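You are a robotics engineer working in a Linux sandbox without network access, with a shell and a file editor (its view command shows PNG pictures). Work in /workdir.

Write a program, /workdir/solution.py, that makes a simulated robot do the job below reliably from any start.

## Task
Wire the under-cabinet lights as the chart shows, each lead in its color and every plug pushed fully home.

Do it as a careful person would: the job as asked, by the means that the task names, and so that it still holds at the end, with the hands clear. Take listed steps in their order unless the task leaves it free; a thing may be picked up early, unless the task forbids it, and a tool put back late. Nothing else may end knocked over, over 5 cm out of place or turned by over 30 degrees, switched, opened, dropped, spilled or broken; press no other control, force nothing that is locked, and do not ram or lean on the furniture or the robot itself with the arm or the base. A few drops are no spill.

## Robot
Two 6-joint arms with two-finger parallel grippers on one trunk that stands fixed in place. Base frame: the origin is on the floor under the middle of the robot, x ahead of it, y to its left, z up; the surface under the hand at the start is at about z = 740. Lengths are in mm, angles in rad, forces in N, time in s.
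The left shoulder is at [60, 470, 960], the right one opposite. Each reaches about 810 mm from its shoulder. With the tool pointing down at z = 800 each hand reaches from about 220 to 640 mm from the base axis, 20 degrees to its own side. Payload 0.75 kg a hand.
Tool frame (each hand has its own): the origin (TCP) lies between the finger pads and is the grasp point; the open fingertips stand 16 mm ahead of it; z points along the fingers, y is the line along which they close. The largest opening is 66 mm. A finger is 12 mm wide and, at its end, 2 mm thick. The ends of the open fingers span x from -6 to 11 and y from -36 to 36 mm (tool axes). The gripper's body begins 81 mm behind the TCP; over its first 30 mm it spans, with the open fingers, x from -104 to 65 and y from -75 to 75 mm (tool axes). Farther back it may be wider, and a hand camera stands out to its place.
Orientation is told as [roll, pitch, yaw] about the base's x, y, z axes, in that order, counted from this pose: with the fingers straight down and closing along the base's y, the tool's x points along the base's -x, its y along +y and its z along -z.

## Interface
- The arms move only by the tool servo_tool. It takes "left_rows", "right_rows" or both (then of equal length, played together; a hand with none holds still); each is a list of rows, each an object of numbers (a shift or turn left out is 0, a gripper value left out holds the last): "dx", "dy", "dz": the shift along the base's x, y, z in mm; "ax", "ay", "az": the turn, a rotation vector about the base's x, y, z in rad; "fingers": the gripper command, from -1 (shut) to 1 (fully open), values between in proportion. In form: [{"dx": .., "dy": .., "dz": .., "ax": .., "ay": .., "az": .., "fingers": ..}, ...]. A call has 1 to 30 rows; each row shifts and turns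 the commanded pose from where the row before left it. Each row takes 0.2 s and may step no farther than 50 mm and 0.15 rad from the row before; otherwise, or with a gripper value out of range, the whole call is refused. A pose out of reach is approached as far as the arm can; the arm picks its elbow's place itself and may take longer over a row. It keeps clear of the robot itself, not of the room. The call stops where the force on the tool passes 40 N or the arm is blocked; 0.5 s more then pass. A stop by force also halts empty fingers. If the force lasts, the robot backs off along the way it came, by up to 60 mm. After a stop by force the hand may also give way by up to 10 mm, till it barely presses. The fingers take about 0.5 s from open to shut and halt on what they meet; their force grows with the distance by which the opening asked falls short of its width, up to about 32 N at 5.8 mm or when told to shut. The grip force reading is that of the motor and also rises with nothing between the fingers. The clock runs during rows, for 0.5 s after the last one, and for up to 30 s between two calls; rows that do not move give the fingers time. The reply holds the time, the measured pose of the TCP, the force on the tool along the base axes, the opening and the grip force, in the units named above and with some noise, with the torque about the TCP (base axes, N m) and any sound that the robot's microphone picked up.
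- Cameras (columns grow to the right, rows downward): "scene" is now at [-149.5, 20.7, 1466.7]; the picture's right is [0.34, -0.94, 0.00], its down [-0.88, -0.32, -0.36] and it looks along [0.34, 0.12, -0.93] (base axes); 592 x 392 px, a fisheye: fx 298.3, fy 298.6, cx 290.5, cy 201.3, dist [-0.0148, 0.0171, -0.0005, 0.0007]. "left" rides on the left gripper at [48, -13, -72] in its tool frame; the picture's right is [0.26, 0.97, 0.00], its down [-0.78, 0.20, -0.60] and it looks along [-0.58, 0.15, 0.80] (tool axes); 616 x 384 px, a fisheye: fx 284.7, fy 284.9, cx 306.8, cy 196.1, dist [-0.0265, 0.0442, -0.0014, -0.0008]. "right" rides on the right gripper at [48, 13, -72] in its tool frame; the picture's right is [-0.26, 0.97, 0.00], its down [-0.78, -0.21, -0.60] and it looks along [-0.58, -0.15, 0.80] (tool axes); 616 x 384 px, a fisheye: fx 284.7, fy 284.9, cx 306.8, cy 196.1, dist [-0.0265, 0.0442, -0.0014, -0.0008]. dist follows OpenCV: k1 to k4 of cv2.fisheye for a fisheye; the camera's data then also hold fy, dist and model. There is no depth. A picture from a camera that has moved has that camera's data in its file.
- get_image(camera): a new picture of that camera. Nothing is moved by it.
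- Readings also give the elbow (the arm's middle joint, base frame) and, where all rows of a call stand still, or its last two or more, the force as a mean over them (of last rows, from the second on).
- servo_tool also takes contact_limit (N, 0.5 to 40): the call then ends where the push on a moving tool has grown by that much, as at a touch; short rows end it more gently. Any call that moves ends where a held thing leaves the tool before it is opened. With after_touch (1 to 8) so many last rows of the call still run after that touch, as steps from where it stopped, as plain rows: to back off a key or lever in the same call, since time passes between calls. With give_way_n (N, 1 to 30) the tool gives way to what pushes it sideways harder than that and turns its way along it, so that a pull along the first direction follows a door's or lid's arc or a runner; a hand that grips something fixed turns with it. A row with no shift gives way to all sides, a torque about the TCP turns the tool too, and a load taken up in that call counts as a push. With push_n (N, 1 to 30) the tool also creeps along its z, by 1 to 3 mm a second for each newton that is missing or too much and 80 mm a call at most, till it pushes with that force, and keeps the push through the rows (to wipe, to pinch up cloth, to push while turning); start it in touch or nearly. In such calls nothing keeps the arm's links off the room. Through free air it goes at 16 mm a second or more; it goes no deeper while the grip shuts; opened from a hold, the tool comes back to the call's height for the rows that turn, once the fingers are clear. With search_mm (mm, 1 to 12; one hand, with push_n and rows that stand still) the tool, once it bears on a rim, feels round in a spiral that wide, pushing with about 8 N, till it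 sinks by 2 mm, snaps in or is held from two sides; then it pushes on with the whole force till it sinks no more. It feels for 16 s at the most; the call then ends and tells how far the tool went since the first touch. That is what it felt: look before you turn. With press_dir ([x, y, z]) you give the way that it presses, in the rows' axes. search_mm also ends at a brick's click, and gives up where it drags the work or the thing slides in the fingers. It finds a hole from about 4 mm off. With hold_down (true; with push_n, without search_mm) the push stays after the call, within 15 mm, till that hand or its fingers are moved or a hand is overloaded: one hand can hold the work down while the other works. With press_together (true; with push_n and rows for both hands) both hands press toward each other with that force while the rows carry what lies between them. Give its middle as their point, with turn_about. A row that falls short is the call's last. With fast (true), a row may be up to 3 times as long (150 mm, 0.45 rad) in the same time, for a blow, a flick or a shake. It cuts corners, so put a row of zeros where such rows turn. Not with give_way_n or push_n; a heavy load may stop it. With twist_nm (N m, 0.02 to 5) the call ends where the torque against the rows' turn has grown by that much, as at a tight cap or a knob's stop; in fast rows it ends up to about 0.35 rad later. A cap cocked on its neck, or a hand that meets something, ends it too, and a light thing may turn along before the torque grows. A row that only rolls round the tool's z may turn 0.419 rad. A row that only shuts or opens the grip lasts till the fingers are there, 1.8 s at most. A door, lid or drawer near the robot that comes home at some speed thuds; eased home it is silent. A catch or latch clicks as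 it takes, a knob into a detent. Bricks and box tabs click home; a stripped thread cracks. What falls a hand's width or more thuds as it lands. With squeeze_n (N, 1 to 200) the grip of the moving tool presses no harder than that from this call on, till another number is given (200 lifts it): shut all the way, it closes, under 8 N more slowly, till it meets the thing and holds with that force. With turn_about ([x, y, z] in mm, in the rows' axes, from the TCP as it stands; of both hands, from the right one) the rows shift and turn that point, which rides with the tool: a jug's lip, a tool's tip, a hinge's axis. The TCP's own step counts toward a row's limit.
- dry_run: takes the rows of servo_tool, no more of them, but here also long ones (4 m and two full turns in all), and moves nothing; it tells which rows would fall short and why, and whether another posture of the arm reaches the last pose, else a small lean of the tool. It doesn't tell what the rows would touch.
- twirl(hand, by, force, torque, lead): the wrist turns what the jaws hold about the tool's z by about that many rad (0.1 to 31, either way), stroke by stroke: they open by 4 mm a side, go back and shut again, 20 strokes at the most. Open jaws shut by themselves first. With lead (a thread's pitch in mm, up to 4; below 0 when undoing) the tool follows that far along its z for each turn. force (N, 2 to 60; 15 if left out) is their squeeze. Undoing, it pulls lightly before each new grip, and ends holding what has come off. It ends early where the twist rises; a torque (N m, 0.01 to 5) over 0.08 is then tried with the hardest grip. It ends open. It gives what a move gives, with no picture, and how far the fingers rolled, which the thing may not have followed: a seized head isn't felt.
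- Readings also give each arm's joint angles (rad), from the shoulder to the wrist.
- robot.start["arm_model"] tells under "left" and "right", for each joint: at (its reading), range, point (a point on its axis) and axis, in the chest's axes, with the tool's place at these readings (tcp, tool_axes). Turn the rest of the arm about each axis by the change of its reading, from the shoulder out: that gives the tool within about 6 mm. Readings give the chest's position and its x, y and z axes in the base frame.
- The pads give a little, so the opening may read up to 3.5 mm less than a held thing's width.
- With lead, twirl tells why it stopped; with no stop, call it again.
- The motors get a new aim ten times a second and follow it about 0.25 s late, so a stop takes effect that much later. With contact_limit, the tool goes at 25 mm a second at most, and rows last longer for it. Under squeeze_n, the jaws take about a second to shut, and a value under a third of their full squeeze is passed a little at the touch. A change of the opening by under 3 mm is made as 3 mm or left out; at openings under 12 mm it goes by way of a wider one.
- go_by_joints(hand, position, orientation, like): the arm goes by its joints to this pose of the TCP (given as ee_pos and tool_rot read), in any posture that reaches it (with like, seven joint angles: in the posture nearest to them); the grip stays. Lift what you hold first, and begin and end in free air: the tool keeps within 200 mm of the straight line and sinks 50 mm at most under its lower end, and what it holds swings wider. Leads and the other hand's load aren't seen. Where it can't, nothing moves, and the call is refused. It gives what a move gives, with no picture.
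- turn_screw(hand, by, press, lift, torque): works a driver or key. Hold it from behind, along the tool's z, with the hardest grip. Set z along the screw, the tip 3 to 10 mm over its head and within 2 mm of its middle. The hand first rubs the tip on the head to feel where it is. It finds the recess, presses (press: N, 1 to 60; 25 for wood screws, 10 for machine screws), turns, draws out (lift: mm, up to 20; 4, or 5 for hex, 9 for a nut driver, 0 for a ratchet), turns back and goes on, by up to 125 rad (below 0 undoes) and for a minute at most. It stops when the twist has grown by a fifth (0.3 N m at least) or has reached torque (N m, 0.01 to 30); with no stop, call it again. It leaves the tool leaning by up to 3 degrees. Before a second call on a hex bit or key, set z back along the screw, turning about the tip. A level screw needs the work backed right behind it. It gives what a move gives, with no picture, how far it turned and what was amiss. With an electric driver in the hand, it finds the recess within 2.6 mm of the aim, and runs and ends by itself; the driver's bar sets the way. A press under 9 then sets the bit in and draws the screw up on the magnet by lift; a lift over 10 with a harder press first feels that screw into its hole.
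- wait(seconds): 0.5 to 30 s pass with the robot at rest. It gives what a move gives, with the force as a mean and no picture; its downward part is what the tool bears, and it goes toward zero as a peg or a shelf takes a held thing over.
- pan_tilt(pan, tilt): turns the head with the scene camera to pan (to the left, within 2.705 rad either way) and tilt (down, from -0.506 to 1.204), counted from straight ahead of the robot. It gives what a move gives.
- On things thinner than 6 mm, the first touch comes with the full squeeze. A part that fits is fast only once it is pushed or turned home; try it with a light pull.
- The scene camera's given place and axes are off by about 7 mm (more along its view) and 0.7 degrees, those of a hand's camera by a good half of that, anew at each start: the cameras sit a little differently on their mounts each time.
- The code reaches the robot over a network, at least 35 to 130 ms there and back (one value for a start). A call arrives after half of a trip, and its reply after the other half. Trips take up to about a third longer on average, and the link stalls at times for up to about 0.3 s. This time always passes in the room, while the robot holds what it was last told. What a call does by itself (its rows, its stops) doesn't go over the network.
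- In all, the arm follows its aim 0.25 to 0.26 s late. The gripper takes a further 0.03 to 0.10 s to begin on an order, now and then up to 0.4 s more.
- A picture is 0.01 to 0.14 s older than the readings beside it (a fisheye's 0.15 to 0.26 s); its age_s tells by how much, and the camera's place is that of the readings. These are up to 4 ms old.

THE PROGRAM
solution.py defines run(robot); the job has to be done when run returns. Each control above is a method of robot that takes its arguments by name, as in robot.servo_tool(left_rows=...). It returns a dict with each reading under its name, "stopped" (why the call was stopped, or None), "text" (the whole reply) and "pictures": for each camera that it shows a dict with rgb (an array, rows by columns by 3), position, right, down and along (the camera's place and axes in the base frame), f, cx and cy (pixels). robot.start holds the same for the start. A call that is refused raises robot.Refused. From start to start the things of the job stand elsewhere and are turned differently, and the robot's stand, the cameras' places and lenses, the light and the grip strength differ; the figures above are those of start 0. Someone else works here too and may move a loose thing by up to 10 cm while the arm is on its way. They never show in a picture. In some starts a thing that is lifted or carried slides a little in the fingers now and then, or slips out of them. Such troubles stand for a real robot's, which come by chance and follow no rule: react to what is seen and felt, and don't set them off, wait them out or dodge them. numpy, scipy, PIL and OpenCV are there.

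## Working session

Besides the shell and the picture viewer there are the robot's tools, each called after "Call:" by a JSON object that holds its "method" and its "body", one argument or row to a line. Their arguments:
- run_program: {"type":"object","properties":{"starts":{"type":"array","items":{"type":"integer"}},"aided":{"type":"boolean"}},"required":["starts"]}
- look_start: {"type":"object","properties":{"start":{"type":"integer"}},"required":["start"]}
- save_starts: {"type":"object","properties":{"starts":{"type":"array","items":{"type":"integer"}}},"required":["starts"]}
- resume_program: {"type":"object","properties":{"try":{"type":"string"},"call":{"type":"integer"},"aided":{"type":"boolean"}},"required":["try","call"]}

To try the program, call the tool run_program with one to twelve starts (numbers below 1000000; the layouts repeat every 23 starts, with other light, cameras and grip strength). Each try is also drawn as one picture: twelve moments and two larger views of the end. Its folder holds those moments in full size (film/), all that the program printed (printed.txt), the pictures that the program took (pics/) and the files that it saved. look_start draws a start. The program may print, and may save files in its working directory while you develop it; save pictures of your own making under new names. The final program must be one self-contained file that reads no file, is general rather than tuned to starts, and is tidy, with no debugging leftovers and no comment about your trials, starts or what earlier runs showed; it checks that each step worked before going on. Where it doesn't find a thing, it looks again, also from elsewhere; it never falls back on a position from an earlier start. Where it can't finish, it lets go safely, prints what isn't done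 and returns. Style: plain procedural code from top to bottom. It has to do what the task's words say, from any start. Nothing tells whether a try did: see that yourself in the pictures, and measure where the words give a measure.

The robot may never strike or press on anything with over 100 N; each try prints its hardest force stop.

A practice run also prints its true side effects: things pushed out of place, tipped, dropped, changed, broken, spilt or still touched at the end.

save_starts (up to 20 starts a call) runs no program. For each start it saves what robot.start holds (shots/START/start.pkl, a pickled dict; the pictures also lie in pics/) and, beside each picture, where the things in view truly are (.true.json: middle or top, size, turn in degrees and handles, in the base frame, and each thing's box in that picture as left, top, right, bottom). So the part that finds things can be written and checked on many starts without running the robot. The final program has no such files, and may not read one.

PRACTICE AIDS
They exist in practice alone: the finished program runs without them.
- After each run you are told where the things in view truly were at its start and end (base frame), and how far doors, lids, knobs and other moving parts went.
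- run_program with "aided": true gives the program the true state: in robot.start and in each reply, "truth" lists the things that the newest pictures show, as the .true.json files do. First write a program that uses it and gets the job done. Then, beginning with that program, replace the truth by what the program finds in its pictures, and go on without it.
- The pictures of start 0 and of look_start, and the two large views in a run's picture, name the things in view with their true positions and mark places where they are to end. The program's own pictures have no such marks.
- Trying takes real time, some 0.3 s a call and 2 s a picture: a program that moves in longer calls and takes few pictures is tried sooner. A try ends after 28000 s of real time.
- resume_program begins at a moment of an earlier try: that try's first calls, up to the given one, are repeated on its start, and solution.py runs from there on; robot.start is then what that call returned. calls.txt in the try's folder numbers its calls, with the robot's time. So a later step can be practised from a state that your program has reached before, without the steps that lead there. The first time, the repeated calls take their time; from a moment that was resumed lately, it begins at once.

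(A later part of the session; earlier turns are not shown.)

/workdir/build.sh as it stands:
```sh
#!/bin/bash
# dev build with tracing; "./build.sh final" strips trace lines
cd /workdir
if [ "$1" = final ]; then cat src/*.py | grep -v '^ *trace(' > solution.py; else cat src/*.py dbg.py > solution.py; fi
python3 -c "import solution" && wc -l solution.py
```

```bash
cd /workdir && cat src/70_act.py src/80_main.py
```

```text
# ---------------------------------------------------------------- taking a plug and pushing it home

# Force and lean of each push. A pin that jams in its socket is freed by rocking the plug.
PUSHES = [(5, 0), (10, 0), (14, 0), (17, 2)] + [step for force in (18, 23, 28) for step in ((5, -3), (force, 0), (force, 2), (force, 5))]


def opening(width):
    return width / 33 - 1


def park(rig, hand):
    tool, goal = true_tool(rig, hand), parked(rig, hand)
    if off_by(rig, hand, goal) > 30:
        move(rig, hand, shifted(tool, [min(0, -60 - tool[0, 3]), 0, max(0, 100 - tool[2, 3])]), goal, step=40, fingers=1.0)


def look_down(rig, hand, ahead, y, pitch=-0.2):
    """A picture from high over the near part of the bench."""
    park(rig, OTHER[hand])
    x = max(255 + rig["base"][0, 3], -255) + ahead
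    move(rig, hand, posed([x, y, 160], 0, 0, pitch) @ frame([0, 0, 0], TOOL_DOWN), step=40, fingers=1.0)
    return look(rig, hand)


def calibrate(rig, hand):
    """Finds how a hand's camera sits on it and, by the rail, how far the arm's readings are off."""
    for ahead, aside, pitch in ((0, 45, -0.2), (60, 70, 0), (30, 150, 0.15), (100, 110, -0.1), (110, 45, 0.2), (70, 230, 0)):
        if look_down(rig, hand, ahead, rig["base"][1, 3] + aside * SIDE[hand], pitch)["located"] and rig[hand]["mount"] is not None:
            return True
    return False


def survey(rig, shift):
    """Pictures of the whole bench; each hand begins in the middle, where it sees most of the rail."""
    pictures = []
    for hand, last in (("left", BENCH_LEFT - 80), ("right", BENCH_RIGHT + 70)):
        first = rig["base"][1, 3] + 45 * SIDE[hand]
        for y in np.linspace(first, last, int(abs(last - first) / 150) + 2):
            pictures.append(bench_view(look_down(rig, hand, abs(shift) / 2, y + shift)))
    return pictures


def plug_on_bench(picture, colour, plug, leeway):
    """The pose of a plug that lies within about leeway mm of this one, or None. It lies flat unless it clearly doesn't."""
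    view, flat = inverse(picture["camera"]), lying([*plug[:2, 3], np.arctan2(plug[1, 0], plug[0, 0])])

    def near(prior, tilt=(0.25, 0.02, 0.004)):
        state, _, found, share = search(picture, plug_outline(colour, view @ prior), lambda state: view @ prior @ offset(state), np.zeros(6),
                                        np.diag([leeway, leeway, *tilt, 0.08]) ** 2, picture["free"], 22, 3)
        return prior @ offset(state), found, share
    pose, found, share = near(flat)
    others, least = [shifted(plug, UP)], share + 0.12
    if share < 0.55:
        others += [flat @ posed(UP * (5 * abs(roll) + 12 * abs(pitch)), yaw, roll, pitch)
                   for yaw, roll, pitch in corners((-0.6, -0.3, 0, 0.3, 0.6), (-0.5, 0, 0.5), (-0.3, 0, 0.3))]
        least = 0.68
    for other in [near(prior, (2.5, 0.2, 0.1)) for prior in others]:
        askew = other[0][2, 3] > BENCH + 8.5 or other[0][:3, 0] @ flat[:3, 0] < 0.98
        if askew and other[2] > least and other[1] * other[2] > found * share and apply(other[0], PLUG_SOLID)[:, 2].min() > BENCH - 3:
            pose, found, share = other
    trace("sight", "s", None, pose, None, found, share, colour)
    return pose if found > 16 and share > 0.35 else None


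def sight_held(rig, hand, colour, held):
    """The pose of the plug in the fingers, corrected where it has slid a little; None if it has slid far or is lost."""
    picture, view = look(rig, hand, held), inverse(rig[hand]["mount"])
    mask = without(picture, picture["inside"], view, gripper_solids(rig["reply"][hand + "_width"]), 1)
    model, across = plug_outline(colour, view @ held), unit(np.cross(inverse(view @ held)[:3, 3], [0, 1, 0]))

    # Only a slide across the line of sight can be measured.
    def place(state):
        return view @ held @ offset(np.r_[across * state[0] + [0, state[1], 0], 0, state[2], 0])
    still = fit(picture, model, place, np.zeros(3), np.diag([0.3, 0.3, 0.006]) ** 2, mask, reaches=(3, 2, 1.5))[3]
    state, _, _, slid = search(picture, model, place, np.zeros(3), np.diag([4, 0.4, 0.05]) ** 2, mask, 25, 4)
    trace("held", hand, rig, held, (still, slid, state), colour)
    if not holding(rig, hand):
        return None
    if slid < max(0.5, still + 0.22):
        return held if still > 0.15 else None
    return inverse(view) @ place(state) if abs(state[0]) < 3 else None


def holding(rig, hand):
    return 10 < rig["reply"][hand + "_width"] < 14.5


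def levelled(plug):
    """The plug's pose without its roll: the fingers square it up as they shut."""
    return posed(plug[:3, 3], np.arctan2(plug[1, 0], plug[0, 0]), 0, np.arcsin(plug[2, 0]))


def shut_on(rig, hand, plug, tool):
    """Brings the open fingers down round a plug and shuts them. Returns the plug's pose in the tool's frame."""
    settle(rig, hand, tool @ frame([0, 0, -16]), 2.5, 2, step=8)
    for _ in range(3):
        if move(rig, hand, tool, step=5, learn=0) or off_by(rig, hand, tool) < 2.2:
            break
        rig[hand]["aim"] = shifted(rig[hand]["aim"], 0.6 * difference(true_tool(rig, hand), tool)[:3].clip(-4, 4))
    trace("down", hand, rig, difference(tool, true_tool(rig, hand)))
    held = inverse(true_tool(rig, hand)) @ plug
    set_fingers(rig, hand, 0)
    trace("shut", hand, rig, rig["reply"][hand + "_width"])
    return frame(held[:3, 3] * [1, 0, 1], squared(held[:3, :3] * [[1, 0, 1], [0, 1, 0], [1, 0, 1]]))


def sight(rig, step, plug, height, leeway):
    """Holds the open fingers so high over a plug on the bench and looks how it lies; None if it is not seen."""
    _, hand, width, *figures = step["way"]
    park(rig, OTHER[hand])
    over = levelled(plug) @ grip(*figures) @ frame([0, 0, -height])
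    if move(rig, hand, *([shifted(over, UP * 40), over] if height > 30 else [over]), fingers=opening(44 if height > 30 else width)):
        return None
    return plug_on_bench(look(rig, hand), step["colour"], plug, leeway)


def take(rig, step, plug):
    """Grips a plug that lies under the hand and lifts it. Returns its pose in the tool's frame, or None if that fails."""
    _, hand, width, pitch, along, yaw = step["way"]
    seen = sight(rig, step, plug, 21, 2)
    plug = plug if seen is None else seen
    held = shut_on(rig, hand, levelled(plug), levelled(plug) @ grip(pitch, along, yaw))
    if along > -BODY:
        # A grip that is wider than the others has caught a cord too.
        if not holding(rig, hand) or rig["reply"][hand + "_width"] > np.median(rig["grips"] or [14]) + 0.35:
            let_go(rig, hand, width)
            return None
        rig["grips"].append(rig["reply"][hand + "_width"])
    # A cord that lies over the plug's nose is shed by drawing the plug back from under it.
    tool, (x, y, _) = true_tool(rig, hand), apply(inverse(plug), step["things"][:, :3]).T
    back = np.max(np.where((x > along) & (x < PIN_TIP + 2) & (np.abs(y) < 10), PIN_TIP + 12 - x, 0)) * -plug[:3, 0]
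    trace("back", hand, rig, np.linalg.norm(back))
    move(rig, hand, shifted(tool, back + UP * 3), shifted(tool, back + UP * 35), step=10)
    return held


def draw_out(rig, step):
    """Pinches a cord where it lies and pulls it over the bench."""
    (_, hand, width, *figures), cord = step["way"], step["cord"]
    park(rig, OTHER[hand])
    rig["failed"].append((cord[:3, 3], step["way"]))
    over = cord @ grip(*figures) @ frame([0, 0, -35])
    if move(rig, hand, shifted(over, UP * 55), over, fingers=opening(width)):
        return
    look(rig, hand)
    for sink in (0, 1.5, 3):
        shut_on(rig, hand, cord, shifted(cord, -UP * sink) @ grip(*figures))
        if rig["reply"][hand + "_width"] > 1:
            tool = shifted(true_tool(rig, hand), UP * (4 + sink))
            move(rig, hand, tool, shifted(tool, step["pull"]), step=8)
            trace("drawn", hand, rig, rig["reply"][hand + "_width"], difference(true_tool(rig, hand), tool)[:3])
            break
        set_fingers(rig, hand, width)
    let_go(rig, hand, width)


def let_go(rig, hand, width):
    set_fingers(rig, hand, width)
    move(rig, hand, true_tool(rig, hand) @ frame([0, 0, -45]), step=12, learn=1.0)


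def carry(rig, hand, goal):
    """Takes what is held over the things on the bench and down to the goal; False if something holds it back."""
    tool = true_tool(rig, hand)
    return not move(rig, hand, shifted(tool, UP * max(0, 30 - tool[2, 3])), shifted(goal, UP * max(0, 35 - goal[2, 3])), goal, step=20)


def lay_down(rig, hand, spot, held):
    goal = shifted(spot, UP * 2) @ inverse(held)
    if not carry(rig, hand, shifted(goal, UP * 15)):
        goal = shifted(true_tool(rig, hand), UP * (goal - true_tool(rig, hand))[2, 3])
    move(rig, hand, goal, step=5, learn=0)
    let_go(rig, hand, WIDE)


def pin_place(rig, hand, end, held):
    """Where the held plug's pin ends, from the mouth of the socket."""
    return apply(inverse(socket_frame(end)) @ true_tool(rig, hand) @ held, [PIN_TIP, 0, 0])


def push(rig, hand, end, roll, held, force, lean):
    """Pushes the plug along its pin, with the hand leaning back about the socket's mouth by so many degrees."""
    depth = np.clip(pin_place(rig, hand, end, held)[0] + 1.5 - force / 20, 1.5, PIN_TIP - BODY + 2)
    goal = socket_frame(end) @ posed([0, 0, 0], 0, 0, np.radians(lean)) @ posed([depth - PIN_TIP, 0, 0], 0, roll)
    press(rig, hand, goal @ inverse(held), np.array([force, 0, 0]), held[:3, 3])
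    trace("push", hand, rig, force, pin_place(rig, hand, end, held), rig["reply"][hand + "_contact_force"], lean)


def push_home(rig, hand, end, roll, held, pushes=PUSHES):
    """Pushes the plug ever harder till it is heard to snap in, and then flat against its device. Returns whether it snapped."""
    rig["heard"] = ""
    for force, lean in pushes:
        push(rig, hand, end, roll, held, force, lean)
        if "snap" in rig["heard"]:
            push(rig, hand, end, roll, held, 18, max(3, lean + 1))
            break
        depth, *aside = pin_place(rig, hand, end, held)
        beside_hole = np.linalg.norm(aside) > 2.5 + abs(lean) / 3 or (force >= 10 and depth < 2.0)
        if beside_hole or not holding(rig, hand):
            break
    ease_off(rig, hand)
    trace("eased", hand, rig, pin_place(rig, hand, end, held))
    return "snap" in rig["heard"]


def plug_in(rig, hand, colour, end, roll, held):
    """Lines the held plug up with a socket and pushes it in; False if it does not snap in."""
    if not carry(rig, hand, home_pose(end, roll, 26) @ inverse(held)):
        return False
    for attempt, aside in enumerate(([0, 0], [0, 0], [0, -1.3], [0, 1.3])):
        for gap in (26, 12):
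            if (attempt or gap < 20) and move(rig, hand, home_pose(end, roll, gap) @ inverse(held), step=8):
                return False
            held = sight_held(rig, hand, colour, held)
            if held is None or strain(rig, hand, home_pose(end, roll) @ inverse(held), 14, end) == np.inf:
                return False
        aimed = held @ frame([0, *aside])
        for gap in (8, 3.5) * 4:
            if move(rig, hand, home_pose(end, roll, gap) @ inverse(aimed), step=8):
                return False
            if gap < 5 and np.linalg.norm(pin_place(rig, hand, end, aimed)[1:]) < 0.9:
                break
        trace("aimed", hand, rig, pin_place(rig, hand, end, aimed))
        move(rig, hand, home_pose(end, roll, -2) @ inverse(aimed), step=8, learn=0)
        if push_home(rig, hand, end, roll, aimed):
            return True
    return False


def depth_at(rig, hand, colour, end, roll):
    """How far the plug that the hand's camera sees in a socket stands out of its place; None if it sees none."""
    picture = look(rig, hand)
    view, (right, left, shade, _) = inverse(picture["camera"]), DEVICES[end[0]]
    mask, model = picture["free"], plug_outline(colour, view @ home_pose(end, roll))
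    if colour == "black" and sum(shade) < 200:
        mask = without(picture, mask, view, [corners((0, DEVICE_DEPTH), (right, left), (DEVICE_BOTTOM, DEVICE_TOP))], 2)
    results = [fit(picture, model, lambda state: view @ home_pose(end, roll) @ offset(state), np.r_[-out, np.zeros(5)],
                   np.diag([1.0, 0.7, 0.5, 0.15, 0.02, 0.02]) ** 2, mask, reaches=(4, 3, 2, 1.5)) for out in (0, 4.5)]
    state, _, found, share = results[int(results[1][3] > results[0][3] + 0.05)]
    trace("socket", hand, rig, end, *[(r[0][:3], round(r[2]), round(r[3], 2)) for r in results])
    return -state[0] if found > 8 and share > 0.5 else None


def check(rig, colour, end):
    """Looks whether a plug is home, and pushes it on if it is only partly in. One that is gone counts as loose again."""
    roll = np.arcsin(rig["plugged"][end][2, 1])
    _, hand, pitch = min((strain(rig, hand, home_pose(end, roll) @ grip(pitch), NARROW, end) + ((pitch - 0.35) / 0.15) ** 2, hand, pitch)
                         for hand in SIDE for pitch in PITCHES)
    park(rig, OTHER[hand])
    there, allowed = False, 1.3
    for view in ([-8, 0, -55], [-20, 8, -70], [5, -8, -60], [-8, 0, -50]):
        tool, goal = true_tool(rig, hand), home_pose(end, roll) @ grip(pitch) @ frame(view)
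        move(rig, hand, shifted(tool, UP * max(0, 60 - tool[2, 3])), shifted(goal, UP * 10), goal, fingers=1.0)
        out = depth_at(rig, hand, colour, end, roll)
        there = there or out is not None
        if out is not None and out < allowed:
            return True
        if out is not None:
            plug = home_pose(end, roll) @ frame([-out, 0, 0])
            move(rig, hand, plug @ grip(pitch) @ frame([0, 0, -25]), fingers=opening(NARROW + 3))
            look(rig, hand)
            held = shut_on(rig, hand, plug, plug @ grip(pitch))
            if holding(rig, hand):
                push_home(rig, hand, end, roll, held, PUSHES[:4] if out < 3 else PUSHES)
                allowed = 2.4
            let_go(rig, hand, NARROW)
    if not there:
        del rig["plugged"][end]
    return False


def transfer(rig, lead, plug, end, leads, cords, aside):
    """Brings one plug to its socket or, where it is hard to get at, makes one move toward that."""
    for _ in range(3):
        step = next_step(rig, lead, plug, end, leads, cords, aside)
        trace("plan", "p", rig, end, plug[:3, 3].copy(), step, step["plug"] is plug)
        if step["cost"] == np.inf:
            return
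        if "pull" in step:
            draw_out(rig, step)
            return
        seen = sight(rig, step, step["plug"], 52, 4)
        if seen is None or np.abs(difference(levelled(seen), levelled(step["plug"])) * [1, 1, 1, 40, 40, 40]).max() < 8:
            break
        step["plug"][:], seen = seen, None
    hand, colour, place = step["way"][1], step["colour"], step["plug"][:3, 3]
    held = None if seen is None else take(rig, step, seen)
    if held is None:
        rig["failed"].append((place, step["way"]))
        return
    if "spot" in step:
        lay_down(rig, hand, step["spot"], held)
        return
    seen = sight_held(rig, hand, colour, held)
    cost, roll = (np.inf, 0) if seen is None else best_roll(rig, hand, end, seen)
    if cost < np.inf and plug_in(rig, hand, colour, end, roll, seen):
        let_go(rig, hand, NARROW)
        rig["plugged"][end] = home_pose(end, roll)
        rig["mates"][end] = (lead["ends"][int(lead["ends"][0] is plug)][:3, 3], min(0.25, lead["margin"]))
        trace("done", hand, rig, end, True)
        return
    trace("done", hand, rig, end, False)
    rig["failed"].append((place, step["way"]))
    if holding(rig, hand):
        move(rig, hand, shifted(true_tool(rig, hand), [-12, 0, 0]), learn=0)
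        lay_down(rig, hand, lying([min(place[0], -70), place[1], np.arctan2(plug[1, 0], plug[0, 0])]), held)
    else:
        let_go(rig, hand, WIDE)


# ---------------------------------------------------------------- the job

def middle_of(connection):
    return (socket_frame(connection[1])[:3, 3] + socket_frame(connection[2])[:3, 3]) / 2


def lead_for(rig, connection, leads):
    """The lead that is already plugged in at one end of this connection or, with none, the loose one that lies best for it."""
    if any(end in rig["plugged"] for end in connection[1:]):
        return next((lead for lead in leads if lead["socket"] in connection[1:]), None)
    leads = [lead for lead in leads if lead["colour"] == connection[0] and lead["socket"] is None]
    untouched = [other for other in CHART if other[0] == connection[0] and not any(end in rig["plugged"] for end in other[1:])]

    def way(pair):
        return np.sum(((pair[1]["ends"][0][:3, 3] + pair[1]["ends"][1][:3, 3]) / 2 - middle_of(pair[0])) ** 2)
    orders = [dict(zip(chosen, leads)) for chosen in itertools.permutations(untouched, min(len(leads), len(untouched))) if connection in chosen]
    return min(orders, key=lambda order: sum(map(way, order.items())), default={}).get(connection)


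def first_plug(rig, connection, lead, leads, cords):
    """The plug of a loose lead to take first, and its socket: the cord should not come to lie over the other plug."""
    plugs = sorted(lead["ends"], key=lambda plug: plug[1, 3])
    ends = sorted(connection[1:], key=lambda end: socket_frame(end)[1, 3])

    def cost(side):
        apart = (socket_frame(ends[side])[1, 3] - plugs[1 - side][1, 3]) * (2 * side - 1)
        effort = plan_insertion(rig, plugs[side], ends[side], things_around(plugs[side], leads, cords))["cost"]
        return (max(0, 70 - apart) / 25) ** 2 + (max(0, apart - 170) / 60) ** 2 + min(12, effort) / 4
    side = min((0, 1), key=cost)
    return plugs[side], ends[side]


def wire(rig, connection):
    """Plugs a lead in at both ends. The bench is looked over anew before each plug is taken."""
    pictures, doubts = [], 0
    for _ in range(16):
        empty = [end for end in connection[1:] if end not in rig["plugged"]]
        if not empty:
            return
        pictures = pictures[-7:] + survey(rig, (0, 45, -45)[doubts % 3])
        leads, cords = read_bench(rig, pictures)
        lead = lead_for(rig, connection, leads)
        unsure = lead is None or lead["margin"] < (0.15 if len(empty) == 1 else 0.03)
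        doubts = doubts + 1 if unsure else 0
        if lead is None or doubts == 1:
            continue
        plug, end = first_plug(rig, connection, lead, leads, cords) if len(empty) == 2 else (lead["ends"][1], empty[0])
        transfer(rig, lead, plug, end, leads, cords, aside=len(empty) == 1 and doubts in (2, 3))
        pictures = []


def find_rail(rig):
    for pan, tilt in ((0, 0.85), (0.2, 0.95), (-0.2, 0.75)):
        rig["robot"].pan_tilt(pan=pan, tilt=tilt)
        rig["robot"].wait(seconds=0.5)
        rail = rail_in_scene(prepared(rig["robot"].get_image(camera="scene")["pictures"]["scene"]))
        if rail is not None:
            return rail
    return None


def wire_all(rig):
    """Plugs in all leads and checks every plug. Returns the sockets in which no plug is home."""
    # The splitter is filled from the robot's middle outward, since a hand leans outward to reach the middle.
    def from_middle(connection):
        return min(abs((inverse(rig["base"]) @ socket_frame(end))[1, 3]) + 1000 * (end[0] != "splitter") for end in connection[1:])
    ends = sorted(((end, colour) for colour, *pair in CHART for end in pair), key=lambda item: socket_frame(item[0])[1, 3])
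    for _ in range(2):
        for connection in sorted(CHART, key=from_middle):
            wire(rig, connection)
        missing = [end for end, colour in ends if end not in rig["plugged"] or not check(rig, colour, end)]
        if not missing:
            break
    return missing


def give_up(rig):
    """Lets go of what a hand still holds: where it is if that is at a socket, else on the bench."""
    for hand in SIDE:
        rig[hand]["aim"] = read_pose(rig["reply"], hand)
        if rig["reply"][hand + "_width"] < 14.5:
            tool = true_tool(rig, hand)
            if tool[0, 3] < -40:
                move(rig, hand, shifted(tool, UP * (BENCH + 20 - tool[2, 3])), step=8, learn=0)
            let_go(rig, hand, NARROW)


def run(robot):
    rig = {"robot": robot, "reply": robot.start, "heard": "", "base": np.eye(4), "plugged": {}, "mates": {}, "failed": [], "grips": []}
    for hand in ("right", "left"):
        rig[hand] = new_arm(robot.start, hand)
        move(rig, hand, parked(rig, hand), step=40, learn=1.0, fingers=1.0)
        rig[hand]["rest"] = rig[hand]["joints"]
    rail = find_rail(rig)
    if rail is None:
        print("Not done: the rail with the devices was not found.")
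        return
    rig["base"] = inverse(rail)
    if not (calibrate(rig, "right") and calibrate(rig, "left")):
        print("Not done: a hand's camera did not make out the rail.")
        return
    try:
        missing = wire_all(rig)
    except robot.Refused as refusal:
        give_up(rig)
        missing = [end for _, *pair in CHART for end in pair if end not in rig["plugged"]]
        print(f"Not done: the plugs were not checked, as a call was refused ({refusal}).")
    for hand in SIDE:
        park(rig, hand)
    for hand, y in (("left", 250), ("right", -120)):
        move(rig, hand, frame([-50, y, 170], TOOL_DOWN), step=40)
    if missing:
        print("Not done: no plug is home in " + ", ".join(map(" ".join, missing)) + ".")
    else:
        print("All ten plugs are in.")
```

```bash
cd /workdir && ls runs/026_start2318 runs/026_start2318/film | head -40; cat dbg.py | head -60
```

```text
runs/026_start2318:
calls.txt
film
film.png
log.pkl
pics
printed.txt
solution.py

runs/026_start2318/film:
00_0s.png
01_20s.png
02_57s.png
03_81s.png
04_123s.png
05_154s.png
06_227s.png
07_291s.png
08_401s.png
09_506s.png
10_662s.png
11_700s.png


import pickle, copy, time, traceback
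LOG = []
np.set_printoptions(precision=1, suppress=True, linewidth=200)
class Spy:
    def __init__(s, robot): s.r = robot; s.start = robot.start; s.Refused = robot.Refused; s.n = 0; SPY.append(s)
    def __getattr__(s, name):
        def call(**k):
            r = getattr(s.r, name)(**k); s.n += 1
            LOG.append(('call', s.n, name, k, {a: b for a, b in r.items() if a not in ('pictures',)}))
            if r.get('stopped'): print('  STOP', s.n, r['stopped'])
            if r.get('heard'): print('  HEARD', s.n, r['heard'])
            return r
        return call
SPY = []
def state(rig): return {h: copy.deepcopy(rig[h]) for h in SIDE if h in rig} | {'base': rig['base'], 'plugged': dict(rig['plugged'])}
def deg(pose): return np.degrees([np.arctan2(pose[1, 0], pose[0, 0]), np.arctan2(pose[2, 1], pose[2, 2]), np.arcsin(pose[2, 0])])
def trace(kind, hand, rig, *a):
    n = SPY[0].n
    if kind == 'look':
        p, found, share, error = a
        d = difference(true_tool(rig, hand, error), true_tool(rig, hand))
        print('    look', n, hand[0], true_tool(rig, hand, error)[:3, 3], '%.0f %.2f' % (found, share), 'jump', d[:3], np.degrees(d[3:]), '' if p['located'] else 'NOT')
        LOG.append(('look', n, hand, state(rig), error, p['located'], found, share, rig['reply'][hand + '_width'])); return
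    if kind == 'move':
        d = difference(a[0], true_tool(rig, hand))
        if np.linalg.norm(d[:3]) > 9: print('    move', n, hand[0], a[0][:3, 3], 'MISS', d[:3], np.degrees(d[3:]), rig[hand]['joints'])
        LOG.append(('move', n, hand, d, a[1], a[2], rig[hand]['joints'], rig[hand]['friction'])); return
    if kind == 'bench':
        print('bench', n, *['%s %s %s %s %.2f m%.2f|' % (l['colour'][0], l['socket'], l['ends'][0][:2, 3].round(), l['ends'][1][:2, 3].round(), l['score'], l['margin']) for l in a[0]])
    elif kind == 'plan':
        a = (a[0], a[1], {k: v for k, v in a[2].items() if k != 'things'}, a[3]); print('  plan', n, a[0], a[1], a[2].get('way'), [k for k in a[2] if k in ('spot', 'pull')], a[3])
    elif kind == 'sight': print('  sight', n, a[0][:3, 3], deg(a[0]), '%.0f %.2f' % a[2:4])
    elif kind == 'held': print('  held', n, a[0][:3, 3], 'pitch %.1f' % np.degrees(np.arcsin(a[0][2, 0])), '%.2f %.2f' % a[1][:2], a[1][2] * [1, 1, 57.3], rig['reply'][hand + '_width'])
    else: print(' ', kind, n, hand[0], *a)
    LOG.append((kind, n, hand) + a)
plain_run = run
def run(robot):
    t = time.time(); c = time.process_time()
    try: plain_run(Spy(robot))
    except Exception: traceback.print_exc(); print(traceback.format_exc())
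    start = {k: v for k, v in robot.start.items() if k != 'pictures'}
    pickle.dump((start, LOG), open('log.pkl', 'wb'))
    print('real %.0f cpu %.0f' % (time.time() - t, time.process_time() - c), '\n' * 3000)
```

View /workdir/runs/026_start2318/film.png

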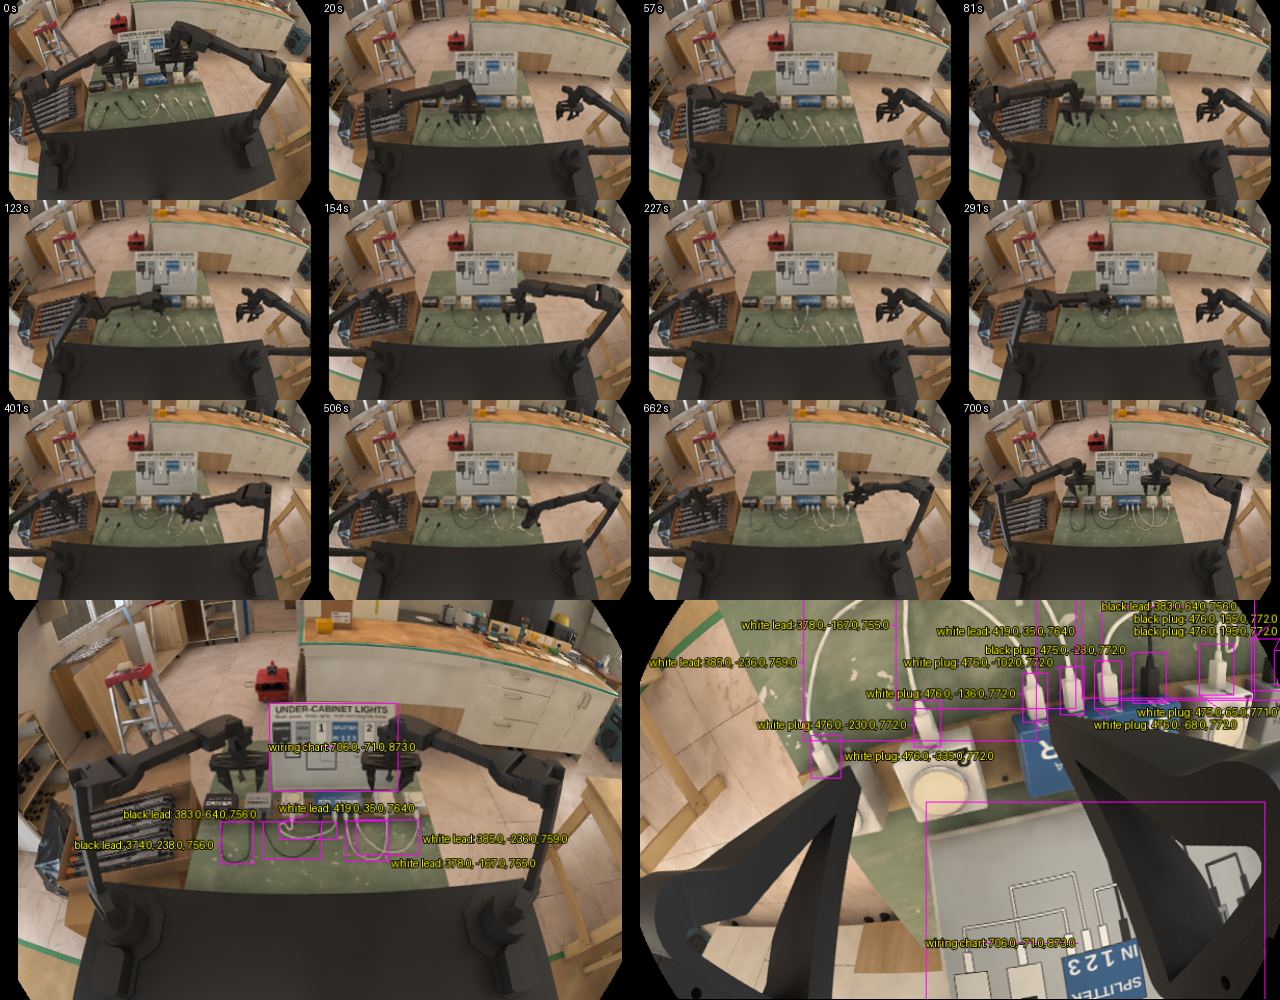

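```bash
cd /workdir && cat t24.py; ls v | head -50; ls runs/026_start2318/pics | head -5
```

```text
from dev import *
ims=[]
for run in ['016_start6','016_start9','019_start10','019_start12','016_start13','019_start14','019_start16','019_start17','019_start18','019_start20','019_start21','019_start22']:
    S,LOG=runlog(run);best=(0,None)
    y,z=np.meshgrid(np.linspace(290,-230,620),np.linspace(230,-20,300));pts=np.stack([0*y+225,y,z],-1)
    looks=[e[1] for e in LOG if e[0]=='socket']+[e[1] for e in LOG if e[0]=='sight'][::2]
    for n in looks:
        p,rig=pic(run,LOG,n);px=project(p,apply(inverse(p['camera']),pts))
        cover=sample(p['free'],px)[90:280,150:480].mean()
        if cover>best[0]: best=(cover,sample(p['rgb'],px)[:,:,::-1].copy())
    im=best[1];cv2.putText(im,run[4:],(3,16),0,.6,(0,255,255),2);ims.append(im)
mont(ims,3,'v/a.png',1)
a.png
b.png
front.png
m_left.png
m_right.png
000_left.json
000_left.png
000_right.json
000_right.png
000_scene.json
```

```bash
cd /workdir && sed -e "s/for run in \[.*\]:/for run in ['026_start2302','026_start2303','026_start2305','026_start2316','026_start2318','026_start2322']:/" -e "s/mont(ims,3/mont(ims,2/" t24.py > t31.py && python3 t31.py
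```

```text
(no output)
```

View /workdir/v/a.png

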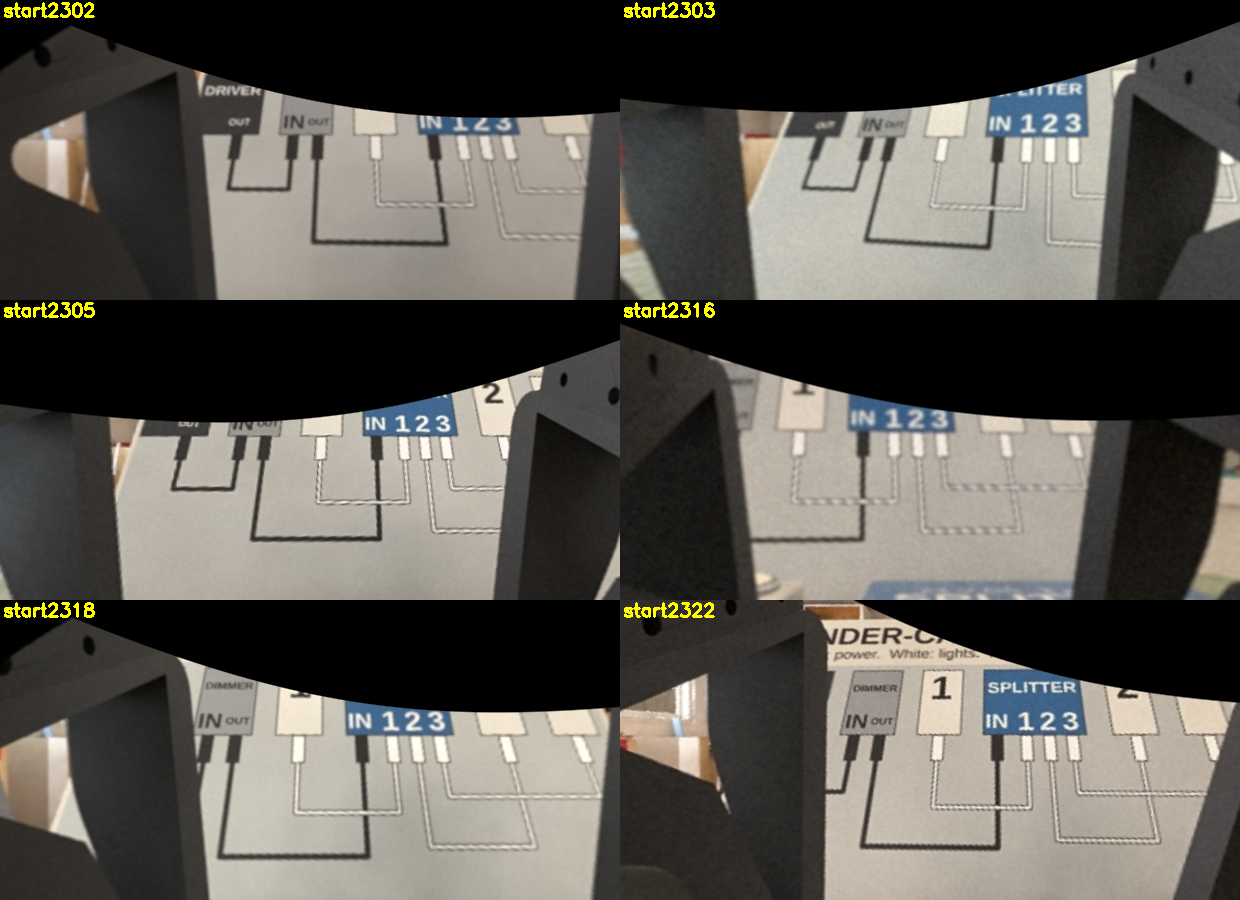

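```bash
cd /workdir && ls runs/026_start23*/pics/*scene.png | head -4; python3 - <<'E'
import cv2,glob,numpy as np
ims=[]
for f in sorted(glob.glob('runs/026_start23*/pics/*scene.png')):
    if '000_' in f: continue
    im=cv2.imread(f); ims.append(cv2.resize(im[60:200,190:410],None,fx=2.8,fy=2.8,interpolation=cv2.INTER_CUBIC))
ims=ims[:4]
cv2.imwrite('v/a.png',np.vstack([np.hstack(ims[:2]),np.hstack(ims[2:4])]))
E
```

```text
runs/026_start2302/pics/000_scene.png
runs/026_start2302/pics/006_scene.png
runs/026_start2303/pics/000_scene.png
runs/026_start2303/pics/006_scene.png
```

View /workdir/v/a.png

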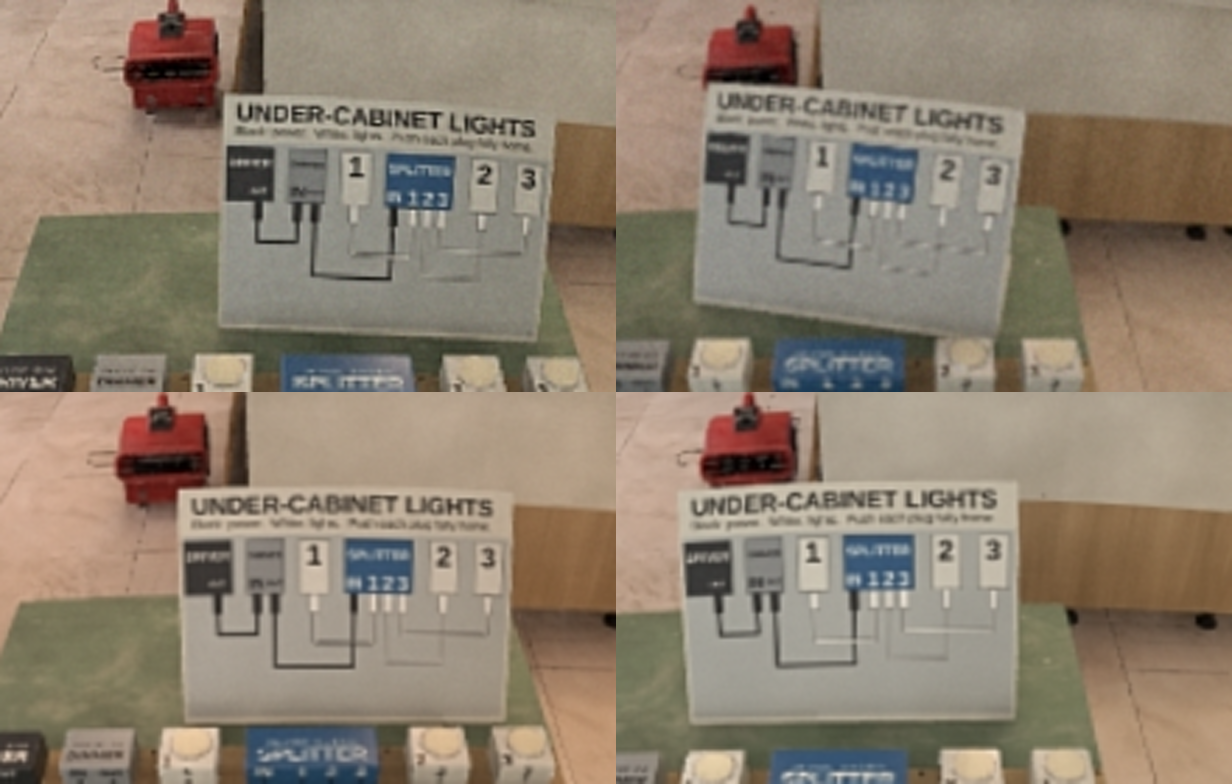

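```bash
cd /workdir && ./build.sh final && cat > lint.py <<'E'
import ast,sys,re,collections
src=open('solution.py').read(); tree=ast.parse(src)
loads=collections.Counter(n.id for n in ast.walk(tree) if isinstance(n,ast.Name) and isinstance(n.ctx,ast.Load))
for n in tree.body:
    names=[n.name] if isinstance(n,ast.FunctionDef) else [t.id for a in getattr(n,'targets',[]) for t in ast.walk(a) if isinstance(t,ast.Name)]
    for x in names:
        if not loads[x]: print('unused global',x)
for f in ast.walk(tree):
    if isinstance(f,ast.FunctionDef):
        l={n.id for n in ast.walk(f) if isinstance(n,ast.Name) and isinstance(n.ctx,ast.Load)}
        s={n.id for n in ast.walk(f) if isinstance(n,ast.Name) and isinstance(n.ctx,ast.Store)}|{a.arg for a in f.args.args}
        for x in s-l-{'_'}: print('unused local',f.name,x)
keys=collections.Counter(re.findall(r'"([a-z_ ]+)"',src))
print('keys once:',[k for k,v in keys.items() if v==1])
print('long lines',collections.Counter(len(l)//10*10 for l in src.split('\n') if len(l)>=130))
print([l for l in src.split('\n') if 'trace' in l or 'open(' in l or 'print(' in l])
E
python3 lint.py; grep -n '#' solution.py | grep -v -- '-----' | cut -c1-170
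```

```text
1363 solution.py
keys once: ['position', 'down', 'along', 'dist', 'f', 'fy', '_tool_rot', '_ee_pos', 'arm_model', 'chest position', 'chest axes', 'range', 'point', 'axis', 'tcp', 'tool_axes', 'dx', 'dy', 'dz', 'ax', 'ay', 'az', '_rows', '_joint angles', 'fell short', 'things', ' ']
long lines Counter({130: 19, 140: 8, 150: 1})
['    return unit(axis) * np.arctan2(np.linalg.norm(axis), (np.trace(matrix) - 1) / 2)', '        print("Not done: the rail with the devices was not found.")', '        print("Not done: a hand\'s camera did not make out the rail.")', '        print(f"Not done: the plugs were not checked, as a call was refused ({refusal}).")', '        print("Not done: no plug is home in " + ", ".join(map(" ".join, missing)) + ".")', '        print("All ten plugs are in.")']
14:# The rail's frame has its origin in the splitter's socket 1, x into the sockets, y to the left, z up.
15:# Each device: its right and left end, its colour, and its sockets as label: y.
26:BODY, PIN_TIP = 14.0, 23.0  # from the middle of a plug's body to its ends and to its pin's tip
34:# Outlines of the labels over the sockets, clockwise, in mm to the right of and above the socket.
131:# An edge model has one row a point: place (3), tangent (3), outward direction (3), radius, the least cosine between
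132:# the outward direction and the silhouette's, the colour step on going outward (3), and a weight.
308:# Points of a finger are given as x, distance outward from its pad, and z, in the tool's frame.
386:# From here on poses are in the rail's frame. An arm's error holds six joint offsets and the offset of its base.
390:STIFFNESS = np.array([175, 200, 220, 55, 130, 20]) * 1000.0  # N mm a radian
568:# A plug's frame has its origin in the middle of its body and x along its pin.
681:    # Beyond the bench a cord may not stand out against what lies below.
704:        # The best course into each cell goes on, of a fine grid and of a coarse one.
746:    # While no lead is half plugged in, a plug whose mate is hidden can be taken too.
793:WIDE, NARROW = 28.0, 21.0  # openings of the fingers round a plug
954:# Force and lean of each push. A pin that jams in its socket is freed by rocking the plug.
1021:    # Only a slide across the line of sight can be measured.
1071:        # A grip that is wider than the others has caught a cord too.
1076:    # A cord that lies over the plug's nose is shed by drawing the plug back from under it.
1312:    # The splitter is filled from the robot's middle outward, since a hand leans outward to reach the middle.
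```

```bash
cd /workdir && ./build.sh
```

```text
1425 solution.py
```

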